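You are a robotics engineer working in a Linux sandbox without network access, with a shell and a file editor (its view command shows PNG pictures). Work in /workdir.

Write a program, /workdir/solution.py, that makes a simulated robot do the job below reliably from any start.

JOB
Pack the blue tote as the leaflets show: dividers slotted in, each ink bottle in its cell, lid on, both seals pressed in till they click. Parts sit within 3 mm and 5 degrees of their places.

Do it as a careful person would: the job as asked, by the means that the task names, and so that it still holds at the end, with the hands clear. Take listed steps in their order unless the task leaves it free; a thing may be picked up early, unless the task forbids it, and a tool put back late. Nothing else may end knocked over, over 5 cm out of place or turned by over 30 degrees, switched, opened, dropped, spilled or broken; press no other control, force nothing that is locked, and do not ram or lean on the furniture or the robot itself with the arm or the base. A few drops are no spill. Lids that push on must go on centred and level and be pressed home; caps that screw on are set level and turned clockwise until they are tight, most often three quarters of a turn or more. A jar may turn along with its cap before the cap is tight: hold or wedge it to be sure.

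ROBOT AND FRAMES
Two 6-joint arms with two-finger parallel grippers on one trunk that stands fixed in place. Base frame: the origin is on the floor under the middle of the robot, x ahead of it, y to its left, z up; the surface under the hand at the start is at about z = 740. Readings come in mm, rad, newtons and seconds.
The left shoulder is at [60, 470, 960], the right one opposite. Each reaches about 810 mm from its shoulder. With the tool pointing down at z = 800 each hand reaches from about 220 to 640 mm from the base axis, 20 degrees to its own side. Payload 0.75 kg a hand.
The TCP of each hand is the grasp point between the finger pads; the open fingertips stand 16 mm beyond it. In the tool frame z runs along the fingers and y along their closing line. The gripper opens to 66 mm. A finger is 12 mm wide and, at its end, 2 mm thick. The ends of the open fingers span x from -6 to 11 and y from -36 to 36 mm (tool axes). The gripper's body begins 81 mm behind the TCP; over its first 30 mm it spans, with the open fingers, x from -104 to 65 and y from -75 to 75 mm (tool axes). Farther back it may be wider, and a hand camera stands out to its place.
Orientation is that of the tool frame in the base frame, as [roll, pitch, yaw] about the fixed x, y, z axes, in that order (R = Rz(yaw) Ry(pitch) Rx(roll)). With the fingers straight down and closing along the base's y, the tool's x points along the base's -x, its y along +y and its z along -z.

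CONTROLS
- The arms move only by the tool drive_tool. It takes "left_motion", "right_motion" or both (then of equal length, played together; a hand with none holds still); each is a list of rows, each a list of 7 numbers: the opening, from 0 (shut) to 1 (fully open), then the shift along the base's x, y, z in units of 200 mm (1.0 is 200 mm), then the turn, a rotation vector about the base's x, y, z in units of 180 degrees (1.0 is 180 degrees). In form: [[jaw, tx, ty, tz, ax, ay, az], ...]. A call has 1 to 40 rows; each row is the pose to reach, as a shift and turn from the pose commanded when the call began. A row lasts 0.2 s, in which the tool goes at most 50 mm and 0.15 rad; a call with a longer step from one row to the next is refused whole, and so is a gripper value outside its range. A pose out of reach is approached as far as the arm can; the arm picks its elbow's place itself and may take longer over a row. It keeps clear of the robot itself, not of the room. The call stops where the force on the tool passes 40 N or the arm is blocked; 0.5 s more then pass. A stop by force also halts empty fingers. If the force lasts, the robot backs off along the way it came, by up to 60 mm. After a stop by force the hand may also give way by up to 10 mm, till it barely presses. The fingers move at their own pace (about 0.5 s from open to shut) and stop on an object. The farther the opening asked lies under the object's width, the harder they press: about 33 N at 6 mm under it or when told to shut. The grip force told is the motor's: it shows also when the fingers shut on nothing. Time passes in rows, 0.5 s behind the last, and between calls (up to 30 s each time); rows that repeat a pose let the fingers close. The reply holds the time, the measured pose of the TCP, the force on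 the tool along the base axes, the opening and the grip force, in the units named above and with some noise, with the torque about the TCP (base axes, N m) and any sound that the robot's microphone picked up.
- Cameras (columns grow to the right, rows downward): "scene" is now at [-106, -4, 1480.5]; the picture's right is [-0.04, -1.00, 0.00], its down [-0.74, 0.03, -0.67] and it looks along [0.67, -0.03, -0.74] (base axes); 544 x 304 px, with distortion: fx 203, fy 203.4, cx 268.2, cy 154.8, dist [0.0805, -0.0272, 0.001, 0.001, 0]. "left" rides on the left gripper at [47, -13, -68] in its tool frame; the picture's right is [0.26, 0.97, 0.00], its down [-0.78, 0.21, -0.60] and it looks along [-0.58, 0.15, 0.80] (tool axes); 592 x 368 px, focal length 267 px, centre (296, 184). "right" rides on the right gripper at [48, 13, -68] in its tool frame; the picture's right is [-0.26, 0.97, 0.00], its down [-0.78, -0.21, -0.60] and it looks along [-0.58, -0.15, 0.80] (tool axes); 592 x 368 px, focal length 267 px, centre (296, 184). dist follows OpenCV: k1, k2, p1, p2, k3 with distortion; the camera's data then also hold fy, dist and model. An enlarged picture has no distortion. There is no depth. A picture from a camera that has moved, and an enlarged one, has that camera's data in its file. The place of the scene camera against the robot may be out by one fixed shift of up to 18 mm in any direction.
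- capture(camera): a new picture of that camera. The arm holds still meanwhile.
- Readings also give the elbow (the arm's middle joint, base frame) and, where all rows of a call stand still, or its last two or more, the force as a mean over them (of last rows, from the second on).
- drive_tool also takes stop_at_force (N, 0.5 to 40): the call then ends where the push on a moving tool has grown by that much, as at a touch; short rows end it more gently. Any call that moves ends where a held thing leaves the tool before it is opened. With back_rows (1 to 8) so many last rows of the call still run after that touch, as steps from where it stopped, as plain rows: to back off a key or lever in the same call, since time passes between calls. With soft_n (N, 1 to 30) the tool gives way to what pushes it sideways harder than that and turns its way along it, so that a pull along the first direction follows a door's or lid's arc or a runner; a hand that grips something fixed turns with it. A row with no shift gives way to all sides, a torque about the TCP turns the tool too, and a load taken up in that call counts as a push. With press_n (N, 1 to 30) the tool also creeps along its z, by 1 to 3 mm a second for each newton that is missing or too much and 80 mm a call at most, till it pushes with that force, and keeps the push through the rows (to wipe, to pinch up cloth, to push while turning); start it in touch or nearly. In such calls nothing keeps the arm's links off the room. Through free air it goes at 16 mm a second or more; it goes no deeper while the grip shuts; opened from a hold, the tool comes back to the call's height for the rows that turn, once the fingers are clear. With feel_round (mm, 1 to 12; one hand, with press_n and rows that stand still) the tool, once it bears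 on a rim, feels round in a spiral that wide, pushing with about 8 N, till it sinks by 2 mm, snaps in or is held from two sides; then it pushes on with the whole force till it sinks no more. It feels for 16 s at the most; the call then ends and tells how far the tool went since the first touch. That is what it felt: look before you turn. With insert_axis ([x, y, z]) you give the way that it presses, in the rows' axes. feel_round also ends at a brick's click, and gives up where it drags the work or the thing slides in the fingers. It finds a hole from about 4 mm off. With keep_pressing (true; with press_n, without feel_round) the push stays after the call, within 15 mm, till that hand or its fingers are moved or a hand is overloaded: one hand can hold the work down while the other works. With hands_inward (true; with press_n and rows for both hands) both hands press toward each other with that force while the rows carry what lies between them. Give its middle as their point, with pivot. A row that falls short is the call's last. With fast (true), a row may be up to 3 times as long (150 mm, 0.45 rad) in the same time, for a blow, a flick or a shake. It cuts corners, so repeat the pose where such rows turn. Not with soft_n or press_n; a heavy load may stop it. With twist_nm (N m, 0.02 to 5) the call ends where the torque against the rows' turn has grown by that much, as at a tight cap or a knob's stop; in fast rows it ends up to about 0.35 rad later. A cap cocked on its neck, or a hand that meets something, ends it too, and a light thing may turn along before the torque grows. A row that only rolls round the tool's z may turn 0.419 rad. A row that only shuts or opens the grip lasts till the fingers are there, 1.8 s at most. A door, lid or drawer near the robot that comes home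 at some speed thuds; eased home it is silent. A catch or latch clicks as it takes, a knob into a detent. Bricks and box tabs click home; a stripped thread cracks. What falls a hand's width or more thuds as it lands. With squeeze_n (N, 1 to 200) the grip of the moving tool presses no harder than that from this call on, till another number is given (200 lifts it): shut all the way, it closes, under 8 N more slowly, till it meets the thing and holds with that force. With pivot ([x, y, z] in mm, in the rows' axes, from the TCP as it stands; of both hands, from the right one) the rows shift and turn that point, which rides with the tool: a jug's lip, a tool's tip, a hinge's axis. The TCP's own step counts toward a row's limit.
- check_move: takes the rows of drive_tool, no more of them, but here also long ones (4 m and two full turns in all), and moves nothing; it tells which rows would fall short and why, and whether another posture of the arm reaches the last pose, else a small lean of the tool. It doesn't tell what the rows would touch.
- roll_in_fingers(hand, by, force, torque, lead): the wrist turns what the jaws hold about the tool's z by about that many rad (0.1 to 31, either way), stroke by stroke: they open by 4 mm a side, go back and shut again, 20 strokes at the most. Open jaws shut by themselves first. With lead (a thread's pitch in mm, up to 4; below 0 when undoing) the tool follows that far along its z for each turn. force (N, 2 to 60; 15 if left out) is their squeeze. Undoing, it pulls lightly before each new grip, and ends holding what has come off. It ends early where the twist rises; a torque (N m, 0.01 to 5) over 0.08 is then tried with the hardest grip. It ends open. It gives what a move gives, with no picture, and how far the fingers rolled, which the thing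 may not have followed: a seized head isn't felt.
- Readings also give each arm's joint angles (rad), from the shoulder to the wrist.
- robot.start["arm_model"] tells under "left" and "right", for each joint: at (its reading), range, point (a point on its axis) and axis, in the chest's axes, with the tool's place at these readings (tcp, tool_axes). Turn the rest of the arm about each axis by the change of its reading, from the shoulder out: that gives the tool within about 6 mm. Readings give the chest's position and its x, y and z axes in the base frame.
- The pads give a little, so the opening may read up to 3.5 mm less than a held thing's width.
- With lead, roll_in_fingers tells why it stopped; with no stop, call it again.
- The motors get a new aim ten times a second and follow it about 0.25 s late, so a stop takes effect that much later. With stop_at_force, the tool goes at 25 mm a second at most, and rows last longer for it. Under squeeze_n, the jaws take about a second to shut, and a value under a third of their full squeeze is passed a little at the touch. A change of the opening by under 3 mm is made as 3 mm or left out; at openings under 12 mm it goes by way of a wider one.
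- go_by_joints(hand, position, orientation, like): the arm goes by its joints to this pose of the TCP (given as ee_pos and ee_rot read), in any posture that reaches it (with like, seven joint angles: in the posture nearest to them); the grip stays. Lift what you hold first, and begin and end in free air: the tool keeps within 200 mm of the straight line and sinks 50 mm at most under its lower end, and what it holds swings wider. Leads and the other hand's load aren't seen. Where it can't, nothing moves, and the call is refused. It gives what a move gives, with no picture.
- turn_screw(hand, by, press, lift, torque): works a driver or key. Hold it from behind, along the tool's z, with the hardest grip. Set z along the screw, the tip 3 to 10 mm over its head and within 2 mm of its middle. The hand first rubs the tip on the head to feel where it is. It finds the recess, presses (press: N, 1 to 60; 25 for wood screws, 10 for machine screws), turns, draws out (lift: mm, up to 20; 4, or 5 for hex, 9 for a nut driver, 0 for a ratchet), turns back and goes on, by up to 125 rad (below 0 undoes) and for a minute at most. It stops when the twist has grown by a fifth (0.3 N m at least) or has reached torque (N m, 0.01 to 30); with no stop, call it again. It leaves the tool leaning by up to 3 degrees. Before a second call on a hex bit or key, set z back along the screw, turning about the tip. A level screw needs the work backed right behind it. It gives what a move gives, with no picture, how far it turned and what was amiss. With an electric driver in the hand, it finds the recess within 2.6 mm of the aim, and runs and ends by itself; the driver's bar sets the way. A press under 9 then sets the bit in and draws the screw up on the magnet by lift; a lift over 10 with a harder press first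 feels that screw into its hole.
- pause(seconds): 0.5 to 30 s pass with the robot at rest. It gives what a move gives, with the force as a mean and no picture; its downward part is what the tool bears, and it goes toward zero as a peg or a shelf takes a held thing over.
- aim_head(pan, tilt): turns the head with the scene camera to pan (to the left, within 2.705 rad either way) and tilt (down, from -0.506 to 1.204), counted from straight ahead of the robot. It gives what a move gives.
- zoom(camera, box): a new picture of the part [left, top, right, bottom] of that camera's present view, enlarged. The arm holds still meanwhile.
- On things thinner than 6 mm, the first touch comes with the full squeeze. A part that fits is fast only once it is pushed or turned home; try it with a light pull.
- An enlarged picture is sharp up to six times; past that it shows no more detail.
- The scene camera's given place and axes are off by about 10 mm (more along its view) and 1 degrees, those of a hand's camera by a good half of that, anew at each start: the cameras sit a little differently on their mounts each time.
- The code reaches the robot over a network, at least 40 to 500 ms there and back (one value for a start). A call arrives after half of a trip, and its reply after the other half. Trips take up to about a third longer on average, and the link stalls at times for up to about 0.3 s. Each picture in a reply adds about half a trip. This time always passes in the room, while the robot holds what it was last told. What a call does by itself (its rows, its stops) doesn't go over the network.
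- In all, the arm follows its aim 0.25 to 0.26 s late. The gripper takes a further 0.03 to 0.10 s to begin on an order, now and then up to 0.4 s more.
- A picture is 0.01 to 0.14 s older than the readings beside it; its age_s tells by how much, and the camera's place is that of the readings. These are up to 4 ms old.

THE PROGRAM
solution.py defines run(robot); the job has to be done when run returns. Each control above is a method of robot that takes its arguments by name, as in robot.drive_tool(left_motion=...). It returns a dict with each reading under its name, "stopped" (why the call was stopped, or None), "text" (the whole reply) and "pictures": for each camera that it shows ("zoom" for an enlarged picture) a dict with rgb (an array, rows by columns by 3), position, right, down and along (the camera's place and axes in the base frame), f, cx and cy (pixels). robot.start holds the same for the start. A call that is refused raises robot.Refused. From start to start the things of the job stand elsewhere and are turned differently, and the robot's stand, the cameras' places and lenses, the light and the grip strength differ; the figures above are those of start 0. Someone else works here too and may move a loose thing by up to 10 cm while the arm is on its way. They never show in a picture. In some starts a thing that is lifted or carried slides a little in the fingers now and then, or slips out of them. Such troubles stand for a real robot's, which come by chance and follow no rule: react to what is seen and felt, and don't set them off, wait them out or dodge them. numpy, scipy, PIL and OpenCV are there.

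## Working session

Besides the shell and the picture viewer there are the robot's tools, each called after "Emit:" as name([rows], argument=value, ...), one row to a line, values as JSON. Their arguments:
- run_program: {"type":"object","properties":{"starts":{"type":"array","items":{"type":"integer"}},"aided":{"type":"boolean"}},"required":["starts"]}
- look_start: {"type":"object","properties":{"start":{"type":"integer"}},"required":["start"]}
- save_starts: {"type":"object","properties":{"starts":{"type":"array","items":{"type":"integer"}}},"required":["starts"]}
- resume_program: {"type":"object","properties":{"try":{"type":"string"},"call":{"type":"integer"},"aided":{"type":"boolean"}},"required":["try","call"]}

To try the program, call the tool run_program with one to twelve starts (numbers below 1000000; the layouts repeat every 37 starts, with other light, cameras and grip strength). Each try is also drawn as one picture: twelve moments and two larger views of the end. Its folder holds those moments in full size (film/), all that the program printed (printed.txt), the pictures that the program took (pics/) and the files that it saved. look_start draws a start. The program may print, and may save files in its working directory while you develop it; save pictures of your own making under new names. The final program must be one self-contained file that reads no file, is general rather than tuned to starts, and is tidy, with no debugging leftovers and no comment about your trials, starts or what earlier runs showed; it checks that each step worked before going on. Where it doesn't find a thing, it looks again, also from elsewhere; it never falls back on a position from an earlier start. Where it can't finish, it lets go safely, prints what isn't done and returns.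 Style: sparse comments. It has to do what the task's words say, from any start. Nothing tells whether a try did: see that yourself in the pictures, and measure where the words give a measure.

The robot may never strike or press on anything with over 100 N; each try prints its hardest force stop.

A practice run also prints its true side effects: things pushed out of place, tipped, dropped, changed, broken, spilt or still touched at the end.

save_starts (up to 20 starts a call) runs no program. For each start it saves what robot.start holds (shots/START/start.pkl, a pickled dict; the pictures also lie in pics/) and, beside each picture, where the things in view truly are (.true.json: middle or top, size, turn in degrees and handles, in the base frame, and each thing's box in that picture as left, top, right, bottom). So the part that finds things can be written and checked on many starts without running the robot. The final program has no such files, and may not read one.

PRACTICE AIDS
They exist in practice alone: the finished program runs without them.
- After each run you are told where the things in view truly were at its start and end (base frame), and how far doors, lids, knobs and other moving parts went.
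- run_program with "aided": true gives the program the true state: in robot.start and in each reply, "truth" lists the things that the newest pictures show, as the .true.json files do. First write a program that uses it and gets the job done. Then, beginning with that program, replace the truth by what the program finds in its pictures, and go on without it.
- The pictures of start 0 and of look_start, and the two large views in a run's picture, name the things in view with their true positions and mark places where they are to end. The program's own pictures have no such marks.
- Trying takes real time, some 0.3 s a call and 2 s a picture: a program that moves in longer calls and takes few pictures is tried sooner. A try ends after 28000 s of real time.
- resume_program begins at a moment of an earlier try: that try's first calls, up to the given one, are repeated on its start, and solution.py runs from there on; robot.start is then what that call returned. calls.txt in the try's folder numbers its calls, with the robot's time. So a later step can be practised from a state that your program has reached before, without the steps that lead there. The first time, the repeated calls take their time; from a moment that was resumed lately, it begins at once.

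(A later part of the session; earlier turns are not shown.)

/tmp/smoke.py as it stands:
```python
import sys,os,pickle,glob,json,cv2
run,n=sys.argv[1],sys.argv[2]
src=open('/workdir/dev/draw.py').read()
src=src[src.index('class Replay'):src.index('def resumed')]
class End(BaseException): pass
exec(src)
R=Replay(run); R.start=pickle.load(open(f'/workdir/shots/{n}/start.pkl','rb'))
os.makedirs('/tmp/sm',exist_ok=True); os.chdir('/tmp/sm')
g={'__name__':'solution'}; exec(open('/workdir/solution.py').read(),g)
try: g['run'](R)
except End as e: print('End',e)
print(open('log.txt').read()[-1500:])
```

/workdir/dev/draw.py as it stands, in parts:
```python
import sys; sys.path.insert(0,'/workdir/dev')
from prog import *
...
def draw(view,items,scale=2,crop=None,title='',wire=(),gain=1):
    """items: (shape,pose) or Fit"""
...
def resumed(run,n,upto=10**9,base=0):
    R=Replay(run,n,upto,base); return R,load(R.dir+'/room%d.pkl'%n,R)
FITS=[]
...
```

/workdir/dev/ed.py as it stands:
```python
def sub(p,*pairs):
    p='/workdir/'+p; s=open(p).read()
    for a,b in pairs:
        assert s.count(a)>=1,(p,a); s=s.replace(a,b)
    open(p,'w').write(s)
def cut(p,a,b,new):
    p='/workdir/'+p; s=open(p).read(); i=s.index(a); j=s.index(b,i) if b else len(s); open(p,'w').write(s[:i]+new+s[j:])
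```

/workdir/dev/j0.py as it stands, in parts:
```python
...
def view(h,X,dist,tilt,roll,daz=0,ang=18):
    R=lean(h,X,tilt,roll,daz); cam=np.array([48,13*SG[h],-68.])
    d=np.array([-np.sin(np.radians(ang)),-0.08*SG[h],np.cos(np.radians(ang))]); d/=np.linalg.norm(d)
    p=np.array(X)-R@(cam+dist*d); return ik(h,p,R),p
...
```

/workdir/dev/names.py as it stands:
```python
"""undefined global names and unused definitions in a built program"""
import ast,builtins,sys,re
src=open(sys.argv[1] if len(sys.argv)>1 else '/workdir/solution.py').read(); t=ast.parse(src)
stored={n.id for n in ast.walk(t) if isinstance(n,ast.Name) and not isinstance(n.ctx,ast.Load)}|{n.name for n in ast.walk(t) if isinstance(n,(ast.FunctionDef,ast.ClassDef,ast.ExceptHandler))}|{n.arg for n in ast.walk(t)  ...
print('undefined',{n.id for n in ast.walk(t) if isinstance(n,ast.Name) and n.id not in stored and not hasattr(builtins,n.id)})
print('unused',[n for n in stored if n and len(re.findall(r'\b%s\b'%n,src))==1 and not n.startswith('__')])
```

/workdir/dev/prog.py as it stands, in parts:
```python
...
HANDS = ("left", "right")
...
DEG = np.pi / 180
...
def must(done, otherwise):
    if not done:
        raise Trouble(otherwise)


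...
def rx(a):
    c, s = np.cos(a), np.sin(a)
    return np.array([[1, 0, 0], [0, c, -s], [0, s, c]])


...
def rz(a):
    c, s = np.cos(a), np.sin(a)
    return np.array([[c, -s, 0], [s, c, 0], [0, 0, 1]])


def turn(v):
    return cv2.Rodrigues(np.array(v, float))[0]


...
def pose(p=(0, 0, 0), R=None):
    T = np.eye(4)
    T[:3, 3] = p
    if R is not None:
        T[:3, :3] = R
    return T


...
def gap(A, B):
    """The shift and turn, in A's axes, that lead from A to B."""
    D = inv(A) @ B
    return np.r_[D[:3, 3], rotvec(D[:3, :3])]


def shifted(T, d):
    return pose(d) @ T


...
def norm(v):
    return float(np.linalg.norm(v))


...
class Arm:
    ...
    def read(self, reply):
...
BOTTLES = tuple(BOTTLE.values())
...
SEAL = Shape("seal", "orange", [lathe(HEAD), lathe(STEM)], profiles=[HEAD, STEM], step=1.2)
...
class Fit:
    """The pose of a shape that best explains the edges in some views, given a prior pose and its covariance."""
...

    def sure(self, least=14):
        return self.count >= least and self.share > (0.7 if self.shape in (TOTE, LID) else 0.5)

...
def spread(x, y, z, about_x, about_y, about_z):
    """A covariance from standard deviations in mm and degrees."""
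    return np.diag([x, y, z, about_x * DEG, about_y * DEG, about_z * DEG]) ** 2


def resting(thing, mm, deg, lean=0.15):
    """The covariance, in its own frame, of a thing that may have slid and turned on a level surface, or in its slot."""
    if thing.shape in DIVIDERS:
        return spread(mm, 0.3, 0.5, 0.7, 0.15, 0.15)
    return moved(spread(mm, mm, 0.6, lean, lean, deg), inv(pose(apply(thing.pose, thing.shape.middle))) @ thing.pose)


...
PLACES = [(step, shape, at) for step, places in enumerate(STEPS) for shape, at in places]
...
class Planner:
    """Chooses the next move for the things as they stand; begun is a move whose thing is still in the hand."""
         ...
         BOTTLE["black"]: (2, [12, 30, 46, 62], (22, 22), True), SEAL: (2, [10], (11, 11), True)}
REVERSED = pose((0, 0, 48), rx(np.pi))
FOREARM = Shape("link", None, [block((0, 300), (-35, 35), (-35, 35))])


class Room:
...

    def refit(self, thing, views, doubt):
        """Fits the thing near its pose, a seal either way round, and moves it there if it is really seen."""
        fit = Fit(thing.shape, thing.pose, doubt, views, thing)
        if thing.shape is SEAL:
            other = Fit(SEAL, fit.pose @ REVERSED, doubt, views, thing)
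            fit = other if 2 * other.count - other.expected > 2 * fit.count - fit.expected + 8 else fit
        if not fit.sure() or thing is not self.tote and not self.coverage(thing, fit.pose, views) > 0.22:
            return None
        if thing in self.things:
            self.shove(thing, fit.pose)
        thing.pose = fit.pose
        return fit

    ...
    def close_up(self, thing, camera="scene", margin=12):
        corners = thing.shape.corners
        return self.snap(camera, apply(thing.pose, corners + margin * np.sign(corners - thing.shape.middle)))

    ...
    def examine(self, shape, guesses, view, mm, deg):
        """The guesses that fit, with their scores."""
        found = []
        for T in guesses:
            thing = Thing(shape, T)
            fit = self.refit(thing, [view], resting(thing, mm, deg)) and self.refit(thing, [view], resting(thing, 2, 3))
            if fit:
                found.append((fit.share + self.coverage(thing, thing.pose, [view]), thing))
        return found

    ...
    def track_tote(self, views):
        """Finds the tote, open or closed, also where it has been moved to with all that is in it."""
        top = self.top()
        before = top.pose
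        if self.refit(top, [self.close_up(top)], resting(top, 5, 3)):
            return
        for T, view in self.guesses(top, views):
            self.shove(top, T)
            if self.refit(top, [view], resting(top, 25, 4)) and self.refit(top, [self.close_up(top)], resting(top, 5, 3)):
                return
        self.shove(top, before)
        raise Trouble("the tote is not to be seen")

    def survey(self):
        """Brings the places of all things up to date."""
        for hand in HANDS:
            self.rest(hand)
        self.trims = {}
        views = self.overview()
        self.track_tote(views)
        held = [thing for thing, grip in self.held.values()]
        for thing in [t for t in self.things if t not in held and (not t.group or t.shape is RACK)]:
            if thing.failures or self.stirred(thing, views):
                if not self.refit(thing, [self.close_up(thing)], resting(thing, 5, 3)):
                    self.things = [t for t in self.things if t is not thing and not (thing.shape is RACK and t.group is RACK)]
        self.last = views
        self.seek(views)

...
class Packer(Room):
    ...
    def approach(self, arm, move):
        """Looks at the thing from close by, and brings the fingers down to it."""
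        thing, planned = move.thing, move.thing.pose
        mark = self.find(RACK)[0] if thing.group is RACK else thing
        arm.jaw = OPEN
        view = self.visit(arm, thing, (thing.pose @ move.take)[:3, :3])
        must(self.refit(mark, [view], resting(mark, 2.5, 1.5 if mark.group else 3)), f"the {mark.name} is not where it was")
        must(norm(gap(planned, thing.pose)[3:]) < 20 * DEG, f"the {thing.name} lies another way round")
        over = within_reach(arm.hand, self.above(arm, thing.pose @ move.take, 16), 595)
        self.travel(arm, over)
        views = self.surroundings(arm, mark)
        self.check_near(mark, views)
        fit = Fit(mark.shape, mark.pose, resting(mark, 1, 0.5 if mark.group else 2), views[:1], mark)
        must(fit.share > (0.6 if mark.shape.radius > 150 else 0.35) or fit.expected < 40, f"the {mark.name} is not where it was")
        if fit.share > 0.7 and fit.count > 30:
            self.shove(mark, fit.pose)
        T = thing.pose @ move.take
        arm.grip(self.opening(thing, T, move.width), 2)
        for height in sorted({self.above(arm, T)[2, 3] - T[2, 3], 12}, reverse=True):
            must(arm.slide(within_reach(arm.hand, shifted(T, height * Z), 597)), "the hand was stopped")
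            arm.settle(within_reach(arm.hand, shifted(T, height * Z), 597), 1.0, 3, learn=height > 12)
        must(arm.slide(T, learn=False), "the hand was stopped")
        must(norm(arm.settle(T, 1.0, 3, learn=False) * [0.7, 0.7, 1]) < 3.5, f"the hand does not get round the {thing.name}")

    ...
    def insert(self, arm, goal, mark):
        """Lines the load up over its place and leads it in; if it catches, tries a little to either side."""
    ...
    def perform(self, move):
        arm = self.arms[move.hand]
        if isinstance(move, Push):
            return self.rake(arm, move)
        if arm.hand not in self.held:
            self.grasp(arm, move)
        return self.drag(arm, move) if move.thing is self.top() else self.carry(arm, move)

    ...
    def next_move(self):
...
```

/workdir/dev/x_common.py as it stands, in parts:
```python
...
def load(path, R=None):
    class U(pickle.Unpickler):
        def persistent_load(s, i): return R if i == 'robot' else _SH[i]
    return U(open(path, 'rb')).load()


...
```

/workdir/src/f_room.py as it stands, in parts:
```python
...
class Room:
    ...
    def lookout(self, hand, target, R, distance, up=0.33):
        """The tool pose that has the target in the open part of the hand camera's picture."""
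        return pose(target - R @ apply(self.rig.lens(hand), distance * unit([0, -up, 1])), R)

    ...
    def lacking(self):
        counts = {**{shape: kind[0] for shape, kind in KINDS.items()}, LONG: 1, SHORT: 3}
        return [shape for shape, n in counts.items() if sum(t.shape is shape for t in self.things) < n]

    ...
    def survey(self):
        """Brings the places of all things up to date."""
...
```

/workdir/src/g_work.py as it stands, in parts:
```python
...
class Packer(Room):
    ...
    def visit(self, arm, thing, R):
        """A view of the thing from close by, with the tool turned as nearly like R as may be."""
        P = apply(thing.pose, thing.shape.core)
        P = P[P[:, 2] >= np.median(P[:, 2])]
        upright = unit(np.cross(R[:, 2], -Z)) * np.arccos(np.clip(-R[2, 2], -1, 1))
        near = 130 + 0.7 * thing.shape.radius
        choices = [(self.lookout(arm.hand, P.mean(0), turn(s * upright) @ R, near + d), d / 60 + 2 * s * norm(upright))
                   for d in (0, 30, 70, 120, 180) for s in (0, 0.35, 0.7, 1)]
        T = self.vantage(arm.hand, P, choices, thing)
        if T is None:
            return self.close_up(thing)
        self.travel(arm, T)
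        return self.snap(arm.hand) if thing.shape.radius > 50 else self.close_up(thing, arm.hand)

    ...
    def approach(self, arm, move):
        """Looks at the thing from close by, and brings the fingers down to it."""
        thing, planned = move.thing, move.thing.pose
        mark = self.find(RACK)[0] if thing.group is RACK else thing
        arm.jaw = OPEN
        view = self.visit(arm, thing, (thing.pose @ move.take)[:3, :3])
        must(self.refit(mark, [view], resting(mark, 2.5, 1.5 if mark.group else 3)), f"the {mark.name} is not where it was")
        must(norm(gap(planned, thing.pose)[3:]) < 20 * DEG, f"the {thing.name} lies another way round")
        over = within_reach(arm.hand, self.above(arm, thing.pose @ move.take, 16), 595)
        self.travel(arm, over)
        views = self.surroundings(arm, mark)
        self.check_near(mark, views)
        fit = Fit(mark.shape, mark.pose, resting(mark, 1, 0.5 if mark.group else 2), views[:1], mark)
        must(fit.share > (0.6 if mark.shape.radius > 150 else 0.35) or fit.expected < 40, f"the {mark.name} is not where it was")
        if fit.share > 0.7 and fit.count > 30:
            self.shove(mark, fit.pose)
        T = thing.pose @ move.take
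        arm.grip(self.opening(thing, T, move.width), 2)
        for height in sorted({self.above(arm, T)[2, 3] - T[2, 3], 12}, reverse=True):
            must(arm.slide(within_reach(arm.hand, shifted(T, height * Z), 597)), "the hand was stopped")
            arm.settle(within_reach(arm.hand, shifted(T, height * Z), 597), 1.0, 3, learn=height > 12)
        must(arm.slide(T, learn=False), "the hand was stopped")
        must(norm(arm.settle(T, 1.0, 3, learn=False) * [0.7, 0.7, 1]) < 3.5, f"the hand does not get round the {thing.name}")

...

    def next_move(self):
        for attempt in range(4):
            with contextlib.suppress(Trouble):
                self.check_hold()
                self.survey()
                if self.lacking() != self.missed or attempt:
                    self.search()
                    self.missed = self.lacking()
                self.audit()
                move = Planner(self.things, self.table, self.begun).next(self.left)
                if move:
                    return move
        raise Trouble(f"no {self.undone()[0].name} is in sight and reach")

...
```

```bash
cd /workdir && cat > /tmp/e1.py <<'EOF'
import sys; sys.path.insert(0,'/workdir/dev')
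from ed import *
sub('src/d_see.py',
('''def resting(thing, mm, deg, lean=0.15):''','''def resting(thing, mm, deg, height=0.6):'''),
('''spread(mm, mm, 0.6, lean, lean, deg)''','''spread(mm, mm, height, 0.15, 0.15, deg)'''),
('''    def sure(self, least=14):''','''    @property
    def score(self):
        return 2 * self.count - self.expected

    def sure(self, least=14):'''))
cut('src/f_room.py','    def refit(self','        if not fit.sure() or thing is not self.tote','''    def refit(self, thing, view, mm, deg, around=True):
        """Fits the thing near its pose, a seal either way round, and moves it there if it is really seen."""
        views, height = [view], 3 if view.camera in HANDS and thing.shape in BOTTLES else 0.6
        fit = Fit(thing.shape, thing.pose, resting(thing, mm, deg, height), views, thing)
        if around and thing.shape.profiles and fit.share < 0.75:
            doubt = resting(thing, thing.shape.radius / 11, deg, height)
            fits = [Fit(thing.shape, shifted(thing.pose, thing.shape.radius * d), doubt, views, thing) for d in AROUND]
            fit = max([fit] + [f for f in fits if f.share > 0.7 and f.sure()], key=lambda f: f.score)
        if thing.shape is SEAL:
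            other = Fit(SEAL, fit.pose @ REVERSED, resting(thing, mm, deg), views, thing)
            fit = other if other.score > fit.score + 8 else fit
''')
sub('src/f_room.py',
('''REVERSED = pose((0, 0, 48), rx(np.pi))
''','''REVERSED = pose((0, 0, 48), rx(np.pi))
AROUND = [0 * X] + [r * rz(k * np.pi / 3 + a) @ X for r, a in ((0.22, 0), (0.44, np.pi / 6)) for k in range(6)]
'''),
('''self.refit(thing, [view], resting(thing, mm, deg)) and self.refit(thing, [view], resting(thing, 2, 3))''',
 '''self.refit(thing, view, mm, deg, len(guesses) == 1) and self.refit(thing, view, 2, 3, False)'''),
('''self.refit(top, [self.close_up(top)], resting(top, 5, 3))''','''self.refit(top, self.close_up(top), 5, 3)'''),
('''self.refit(top, [view], resting(top, 25, 4))''','''self.refit(top, view, 25, 4)'''),
('''self.refit(thing, [self.close_up(thing)], resting(thing, 5, 3))''','''self.refit(thing, self.close_up(thing), 5, 3)'''))
sub('src/g_work.py',
('''self.refit(mark, [view], resting(mark, 2.5, 1.5 if mark.group else 3))''','''self.refit(mark, view, 2.5, 1.5 if mark.group else 3)'''))
EOF
python /tmp/e1.py && python dev/build.py dev/x_common.py dev/x_spy.py dev/x_6.py && python - <<'EOF'
import sys; sys.path.insert(0,'/workdir/dev')
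from prog import *
print([(s.name, round(s.radius,1)) for s in (SEAL, BOTTLES[0])])
EOF
cat > /tmp/t1.py <<'EOF'
exec(open('/workdir/dev/draw.py').read())
import time
for run,n,colour,truth in (('037_start399',383,'black',(659,89)),('037_start404',481,'yellow',(324,208)),('037_start403',678,None,(463,10))):
    R,room=resumed(run,n); FITS.clear(); t0=time.time()
    try:
        m=room.next_move(); print(run,'move',m.thing.name,m.thing.pose[:3,3], 'place',getattr(m,'place',None))
        room.perform(m)
    except End as e: print(run,'End',e)
    except Trouble as e: print(run,'Trouble',e)
    print(' t',time.time()-t0)
    for f in FITS:
        if f.shape in BOTTLES and norm(f.pose[:2,3]-truth)<70: print('  ',f.shape.name,f.views[0].camera,f.prior[:3,3],f.pose[:3,3],f.count,round(f.share,2))
    print([(t.name,t.pose[:3,3]) for t in room.things if t.shape in BOTTLES and norm(t.pose[:2,3]-truth)<50])
EOF
python /tmp/t1.py
```

```text
[('seal', np.float64(17.7)), ('green bottle', np.float64(44.1))]
037_start399 move tote [517.3  -42.94 740.02] place None
037_start399 End (390, 'zoom')
 t 8.11428165435791
   black bottle scene [683.19  89.7  740.05] [682.9   89.6  740.06] 66 0.55
   black bottle scene [683.19  89.7  740.05] [682.89  89.59 740.07] 67 0.56
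   black bottle scene [692.89  89.7  740.05] [697.72  90.46 740.18] 43 0.34
   black bottle scene [688.04  98.1  740.05] [683.12  89.66 739.93] 65 0.55
   black bottle scene [678.35  98.1  740.05] [682.77  89.63 740.16] 65 0.55
   black bottle scene [673.5   89.7  740.05] [662.53  86.99 739.65] 80 0.92
   black bottle scene [678.35  81.31 740.05] [682.63  89.55 740.2 ] 64 0.54
   black bottle scene [688.04  81.31 740.05] [683.06  89.58 739.98] 67 0.56
   black bottle scene [699.99  99.4  740.05] [702.42  93.41 740.09] 39 0.29
   black bottle scene [683.19 109.1  740.05] [687.2  104.06 740.13] 32 0.25
   black bottle scene [666.4   99.4  740.05] [662.38  86.99 739.79] 79 0.91
   black bottle scene [666.4   80.01 740.05] [662.2   86.93 739.82] 85 0.98
   black bottle scene [683.19  70.31 740.05] [692.35  68.3  740.3 ] 29 0.26
   black bottle scene [699.99  80.01 740.05] [698.26  90.27 740.03] 38 0.3
[('black bottle', array([662.2 ,  86.93, 739.82]))]
037_start404 move yellow bottle [318.8  207.18 739.9 ] place 6
037_start404 End (490, 'capture')
 t 3.5861892700195312
   yellow bottle right [318.8  207.18 739.9 ] [320.29 208.31 736.91] 53 0.48
   yellow bottle right [318.8  207.18 739.9 ] [320.27 208.32 736.93] 55 0.5
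   yellow bottle right [328.5  207.18 739.9 ] [321.21 210.33 745.94] 120 0.9
   yellow bottle right [323.65 215.57 739.9 ] [321.23 210.38 745.91] 116 0.87
   yellow bottle right [313.96 215.57 739.9 ] [321.2  210.35 745.93] 119 0.89
   yellow bottle right [309.11 207.18 739.9 ] [320.22 208.19 737.01] 53 0.48
   yellow bottle right [313.96 198.78 739.9 ] [320.06 207.77 737.36] 55 0.5
   yellow bottle right [323.65 198.78 739.9 ] [320.26 208.21 736.98] 52 0.47
   yellow bottle right [335.6  216.87 739.9 ] [321.27 210.44 745.87] 115 0.86
   yellow bottle right [318.8  226.57 739.9 ] [321.26 210.46 745.86] 117 0.88
   yellow bottle right [302.01 216.87 739.9 ] [303.33 213.07 738.27] 22 0.2
   yellow bottle right [302.01 197.48 739.9 ] [308.94 196.5  742.07] 34 0.33
   yellow bottle right [318.8  187.78 739.9 ] [317.37 192.61 742.03] 40 0.39
   yellow bottle right [335.6  197.48 739.9 ] [335.92 198.23 741.03] 29 0.23
[('yellow bottle', array([321.21, 210.33, 745.94]))]
037_start403 move yellow bottle [461.81  10.06 744.4 ] place 7
037_start403 End (685, 'drive_tool')
 t 3.1585118770599365
   yellow bottle scene [478.   10.  744.4] [478.3   10.25 744.4 ] 25 0.43
   yellow bottle scene [478.   10.  744.4] [478.3   10.27 744.41] 24 0.41
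   yellow bottle scene [487.7  10.  744.4] [478.51  10.28 744.22] 25 0.43
   yellow bottle scene [482.85  18.4  744.4 ] [478.41  10.28 744.31] 24 0.41
   yellow bottle scene [473.15  18.4  744.4 ] [478.19  10.27 744.5 ] 24 0.41
   yellow bottle scene [468.3  10.  744.4] [461.9   10.06 744.26] 43 0.98
   yellow bottle scene [473.15   1.6  744.4 ] [478.21  10.25 744.49] 24 0.41
   yellow bottle scene [482.85   1.6  744.4 ] [478.41  10.27 744.31] 24 0.41
   yellow bottle scene [494.8  19.7 744.4] [492.04  22.66 744.35] 17 0.31
   yellow bottle scene [478.    29.39 744.4 ] [466.74  24.77 744.1 ] 19 0.43
   yellow bottle scene [461.2  19.7 744.4] [461.74  10.07 744.41] 44 1.0
   yellow bottle scene [461.2   0.3 744.4] [461.72  10.06 744.41] 43 1.0
   yellow bottle scene [478.    -9.39 744.4 ] [478.5   -5.93 744.43] 16 0.26
   yellow bottle scene [494.8   0.3 744.4] [501.04  -9.09 744.55] 17 0.25
   yellow bottle scene [461.74  10.07 744.41] [461.81  10.06 744.4 ] 44 1.0
   yellow bottle scene [448.   10.  770.4] [433.31  16.34 770.35] 16 0.43
   yellow bottle scene [452.02  -5.   770.4 ] [453.57   2.98 770.37] 14 0.36
   yellow bottle scene [463.   -15.98 770.4 ] [463.24  -0.64 770.4 ] 20 0.54
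   yellow bottle scene [463.24  -0.64 770.4 ] [459.     0.47 770.18] 22 0.56
   yellow bottle scene [478.  -20.  770.4] [480.62 -33.02 770.42] 10 0.25
   yellow bottle scene [493.   -15.98 770.4 ] [503.6   -7.8  770.41] 12 0.27
   yellow bottle scene [503.98  -5.   770.4 ] [487.83   7.4  770.42] 29 0.47
   yellow bottle scene [508.   10.  770.4] [495.05   4.12 770.28] 21 0.55
   yellow bottle scene [495.05   4.12 770.28] [494.98   3.79 770.19] 21 0.55
   yellow bottle scene [503.98  25.   770.4 ] [494.16  20.37 770.36] 16 0.46
   yellow bottle scene [493.    35.98 770.4 ] [491.57  29.12 770.34] 14 0.44
   yellow bottle scene [478.   40.  770.4] [483.96  49.52 770.39] 14 0.35
   yellow bottle scene [463.    35.98 770.4 ] [455.08  25.4  770.41] 14 0.3
   yellow bottle scene [452.02  25.   770.4 ] [454.85  19.18 770.42] 16 0.31
[('yellow bottle', array([461.81,  10.06, 744.4 ]))]
```

```bash
cd /workdir && python - <<'EOF'
import re,glob,numpy as np,collections
rows=collections.defaultdict(list)
for f in sorted(glob.glob('runs/03[5-7]_*/log.txt')):
    L=open(f).read().split('\n')
    for i,l in enumerate(L):
        if l.startswith('MOVE'):
            for l2 in L[i+1:i+3]:
                m=re.match(r'\s+fit\d+ (\S+ ?\S*) ([lrs]) n\[(\d+)\] s([\d.]+) d\[([^\]]*)\]',l2)
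                if m:
                    rows[m.group(1).split()[0][:4],m.group(2)!='s'].append((float(m.group(4)),int(m.group(3)),[float(x) for x in m.group(5).split()],f[5:17],l[:70])); break
for k,v in rows.items():
    s=np.array([x[0] for x in v]); d=np.array([x[2] for x in v])
    print(k,len(v),'share pct',np.percentile(s,[0,5,25,50]).round(2),'|d| 90%',np.percentile(np.abs(d),90,axis=0).round(1),'max',np.abs(d).max(0).round(1))
for x in sorted(rows['seal',True])[:12]: print(x)
EOF
```

```text
('rack', True) 121 share pct [0.82 0.83 0.89 0.91] |d| 90% [2.6 1.4 0.6 0.  0.1 0.2] max [4.6 7.1 1.2 0.  0.1 0.4]
('gree', True) 86 share pct [0.51 0.64 0.77 0.8 ] |d| 90% [1.6 1.8 1.  0.1 0.1 0. ] max [2.9 5.8 1.7 0.1 0.1 0.1]
('yell', True) 83 share pct [0.   0.44 0.82 0.87] |d| 90% [1.9 1.3 0.8 0.1 0.1 0. ] max [2.7 2.2 1.2 0.1 0.1 0.1]
('red', True) 77 share pct [0.13 0.69 0.8  0.84] |d| 90% [1.6 1.6 0.9 0.1 0.1 0. ] max [6.3 3.9 2.1 0.1 0.1 0.1]
('tote', True) 41 share pct [0.   0.93 0.99 1.  ] |d| 90% [1.3 0.7 0.6 0.1 0.1 0.1] max [2.4 1.8 1.8 0.2 0.2 0.2]
('blac', True) 76 share pct [0.   0.15 0.72 0.77] |d| 90% [1.8 2.  0.6 0.1 0.1 0. ] max [8.8 4.6 1.3 0.1 0.1 0.1]
('lid', True) 30 share pct [0.98 0.99 1.   1.  ] |d| 90% [2.6 2.3 1.3 0.  0.2 0.3] max [3.5 2.9 2.1 0.1 0.2 0.5]
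('seal', True) 91 share pct [0.53 0.78 0.85 0.89] |d| 90% [1.  1.5 1.4 1.3 0.1 0. ] max [1.5 4.5 4.6 2.9 0.4 0. ]
('tote', False) 18 share pct [0.99 1.   1.   1.  ] |d| 90% [0. 0. 0. 0. 0. 0.] max [0.  0.1 0.  0.  0.  0. ]
('rack', False) 4 share pct [0.98 0.98 0.99 0.99] |d| 90% [0.3 0.3 0.4 0.1 0.  0. ] max [0.3 0.3 0.4 0.1 0.  0. ]
(0.53, 47, [0.8, -0.6, -4.6, 0.1, -0.0, 0.0], '037_start405', 'MOVE left seal [281. -65.]->[518. 168.] place 13 cost 1.8 tilt 29,59 c')
(0.72, 73, [-0.3, -1.3, 0.5, -0.8, -0.0, 0.0], '037_start403', 'MOVE right PUSH seal [ 446. -149.] by [  2. -43.   0.] cpu 2 lacking [')
(0.74, 64, [0.3, 0.6, -1.7, -0.3, -0.0, 0.0], '036_start386', 'MOVE left seal [338. 150.]->[479. 226.] place 13 cost 2.0 tilt 30,59 c')
(0.74, 65, [0.2, 2.1, 0.8, 1.2, -0.0, -0.0], '037_start393', 'MOVE right seal [ 621. -143.]->[481. -46.] place 14 cost 2.0 tilt 30,6')
(0.78, 81, [0.6, -0.4, -0.3, -2.9, -0.1, 0.0], '037_start397', 'MOVE right seal [ 440. -282.]->[ 444. -339.] place None cost 9.4 tilt ')
(0.79, 62, [0.1, -0.7, 1.2, 1.9, -0.1, 0.0], '035_start211', 'MOVE right seal [ 416. -222.]->[ 538. -267.] place 14 cost 3.1 tilt 37')
(0.81, 79, [0.9, -1.2, 0.0, 1.3, -0.0, -0.0], '037_start404', 'MOVE right seal [ 424. -230.]->[ 390. -403.] place None cost 8.8 tilt ')
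(0.81, 84, [0.0, -0.3, 0.3, -0.6, 0.0, -0.0], '037_start389', 'MOVE left seal [565. 218.]->[521. 185.] place 13 cost 3.3 tilt 14,75 c')
(0.82, 72, [1.2, -0.6, -0.1, -0.8, -0.0, 0.0], '037_start388', 'MOVE left seal [ 283. -168.]->[483. 141.] place 13 cost 2.4 tilt 30,60')
(0.82, 80, [0.1, 0.2, 0.7, 0.4, -0.1, 0.0], '036_start386', 'MOVE right PUSH seal [ 430. -154.] by [ -3. -61.   0.] cpu 13 lacking ')
(0.82, 84, [-0.3, -0.7, 0.4, -0.7, -0.1, 0.0], '036_start386', 'MOVE right PUSH seal [ 459. -199.] by [  9. -52.   0.] cpu 4 lacking [')
(0.83, 67, [0.8, -0.8, -0.3, -0.8, -0.1, 0.0], '036_start392', 'MOVE left seal [449. -85.]->[449. 167.] place 13 cost 2.7 tilt 38,52 c')
```

```bash
cd /workdir && cat > /tmp/e2.py <<'EOF'
import sys; sys.path.insert(0,'/workdir/dev')
from ed import *
sub('src/f_room.py',
('''        views, height = [view], 3 if view.camera in HANDS and thing.shape in BOTTLES else 0.6
        fit = Fit(thing.shape, thing.pose, resting(thing, mm, deg, height), views, thing)
        if around and thing.shape.profiles and fit.share < 0.75:
            doubt = resting(thing, thing.shape.radius / 11, deg, height)
            fits = [Fit(thing.shape, shifted(thing.pose, thing.shape.radius * d), doubt, views, thing) for d in AROUND]
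            fit = max([fit] + [f for f in fits if f.share > 0.7 and f.sure()], key=lambda f: f.score)
        if thing.shape is SEAL:
            other = Fit(SEAL, fit.pose @ REVERSED, resting(thing, mm, deg), views, thing)
''','''        shape, views = thing.shape, [view]
        fit = Fit(shape, thing.pose, resting(thing, mm, deg), views, thing)
        if around and shape.profiles and fit.share < 0.75:
            doubt = resting(thing, shape.radius / 11, deg, 3 if view.camera in HANDS else 0.6)
            fits = [Fit(shape, shifted(thing.pose, shape.radius * d), doubt, views, thing) for d in AROUND]
            fit = max([fit] + [f for f in fits if f.share > 0.7 and f.score > fit.score + 8 and f.sure()], key=lambda f: f.score)
        if shape is SEAL:
            other = Fit(SEAL, fit.pose @ REVERSED, resting(thing, mm, deg), views, thing)
'''))
sub('src/g_work.py',
('''        choices = [(self.lookout(arm.hand, P.mean(0), turn(s * upright) @ R, near + d), d / 60 + 2 * s * norm(upright))
                   for d in (0, 30, 70, 120, 180) for s in (0, 0.35, 0.7, 1)]
''','''        choices = [(self.lookout(arm.hand, P.mean(0), turn(s * upright) @ R, near + d),
                    d / 60 + 2 * s * norm(upright) + thing.failures * self.rng.random())
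                   for d in (0, 30, 70, 120, 180) for s in (0, 0.35, 0.7, 1)]
'''),
('''        must(norm(gap(planned, thing.pose)[3:]) < 20 * DEG, f"the {thing.name} lies another way round")
''','''        off = gap(planned, thing.pose)
        must(norm(off[:3]) < 12 * (1 + thing.failures) and norm(off[3:]) < 20 * DEG, f"the {thing.name} lies otherwise than it seemed")
'''),
('''    def next_move(self):
''','''    def forget(self, stuck):
        """Loose things that keep failing, or that no move can be found for, are to be looked for anew."""
        due = [PLACES[k][1] for k in Planner(self.things, self.table).now] if stuck else []
        held = [thing for thing, grip in self.held.values()]
        self.things = [t for t in self.things if t.group or t in held or t.failures != 4 and t.shape not in due]

    def next_move(self):
'''),
('''                self.survey()
                if self.lacking() != self.missed''','''                self.survey()
                self.forget(attempt % 2)
                if self.lacking() != self.missed'''))
EOF
python /tmp/e2.py && python dev/build.py dev/x_common.py dev/x_spy.py dev/x_6.py && python dev/names.py; python /tmp/t1.py | grep -v "^   "; grep -l "slipped\|not seen in the hand" runs/0*/log.txt | tr '\n' ' '; grep -h "not seen in the hand" runs/0*/log.txt | sort | uniq -c
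```

```text
undefined set()
unused ['cube', 'persistent_load', 'copyreg', 'persistent_id', 'compare', 'rc']
037_start399 move tote [517.3  -42.94 740.02] place None
037_start399 End (390, 'zoom')
 t 6.6585798263549805
[('black bottle', array([662.2 ,  86.93, 739.82]))]
037_start404 move yellow bottle [318.8  207.18 739.9 ] place 6
037_start404 End (490, 'capture')
 t 2.376215934753418
[('yellow bottle', array([321.21, 210.33, 745.94]))]
037_start403 move yellow bottle [461.81  10.06 744.4 ] place 7
037_start403 End (685, 'drive_tool')
 t 2.1174652576446533
[('yellow bottle', array([461.81,  10.06, 744.4 ]))]
runs/026_start122/log.txt runs/026_start75/log.txt runs/027_start168/log.txt runs/036_start389/log.txt runs/037_start388/log.txt       2 TROUBLE the black bottle is not seen in the hand
      3 TROUBLE the lid is not seen in the hand
      6 TROUBLE the red bottle is not seen in the hand
```

```bash
cd /workdir && python - <<'EOF'
import glob,pickle,collections,re
c=collections.Counter(); n=0
for f in sorted(glob.glob('runs/0[23]*/rec.pkl')):
    try: log=pickle.load(open(f,'rb'))
    except Exception as e: continue
    log=[l for l in log if not isinstance(l[2],str)]; n+=1
    prev=None
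    for i,l in enumerate(log):
        r=l[2]
        if r.get('stopped'):
            h='left' if 'left_motion' in l[1] else 'right'
            s=str(r['stopped'])
            c[re.sub(r'[\d.]+','#',s)[:60]]+=1
            if 'force' not in s and 'blocked' not in s:
                print(f[5:18],i+1,h,'w',prev and prev.get(h+'_gripper_width'),'->',r.get(h+'_gripper_width'),'z',r[h+'_ee_pos'][2],s[:70],r.get('heard'))
        if 'left_gripper_width' in r: prev=r
print(n,c)
EOF
```

```text
026_start75/r 617 left w 28.8 -> 0.0 z 919.2 stopped in row 9 (left hand): the held thing left the tool; the comman None
028_start149/ 807 right w 28.8 -> 0.0 z 908.5 stopped in row 8 (right hand): the held thing left the tool; the comma None
035_start215/ 363 left w 28.8 -> 0.0 z 909.9 stopped in row 15 (left hand): the held thing left the tool; the comma None
035_start215/ 773 left w 28.8 -> 0.0 z 866.8 stopped in row 7 (left hand): the held thing left the tool; the comman None
036_start377/ 468 left w 28.9 -> 0.0 z 893.9 stopped in row 6 (left hand): the held thing left the tool; the comman None
036_start389/ 1089 left w 28.8 -> 0.0 z 983.5 stopped in row 8 (left hand): the held thing left the tool; the comman None
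037_start393/ 627 left w 28.9 -> 0.0 z 909.8 stopped in row 9 (left hand): the held thing left the tool; the comman None
037_start393/ 753 left w 28.9 -> 0.0 z 918.2 stopped in row 8 (left hand): the held thing left the tool; the comman None
037_start403/ 672 left w 28.9 -> 0.0 z 871.9 stopped in row 8 (left hand): the held thing left the tool; the comman None
71 Counter({'stopped in row # (left hand): the force on the tool passed i': 33, 'stopped in row # (left hand): the held thing left the tool; ': 8, 'stopped in row # (right hand): the force on the tool passed ': 5, 'stopped in row # (left hand): the arm was blocked (hand on s': 1, 'stopped in row # (right hand): the held thing left the tool;': 1})
```

```bash
cd /workdir && mkdir -p bak/v13 && cp src/*.py bak/v13/ && timeout 500 python /tmp/smoke.py 035_start195 195 2>&1 | tail -3
```

```text
   grip 28.9 
   withdraw 
```

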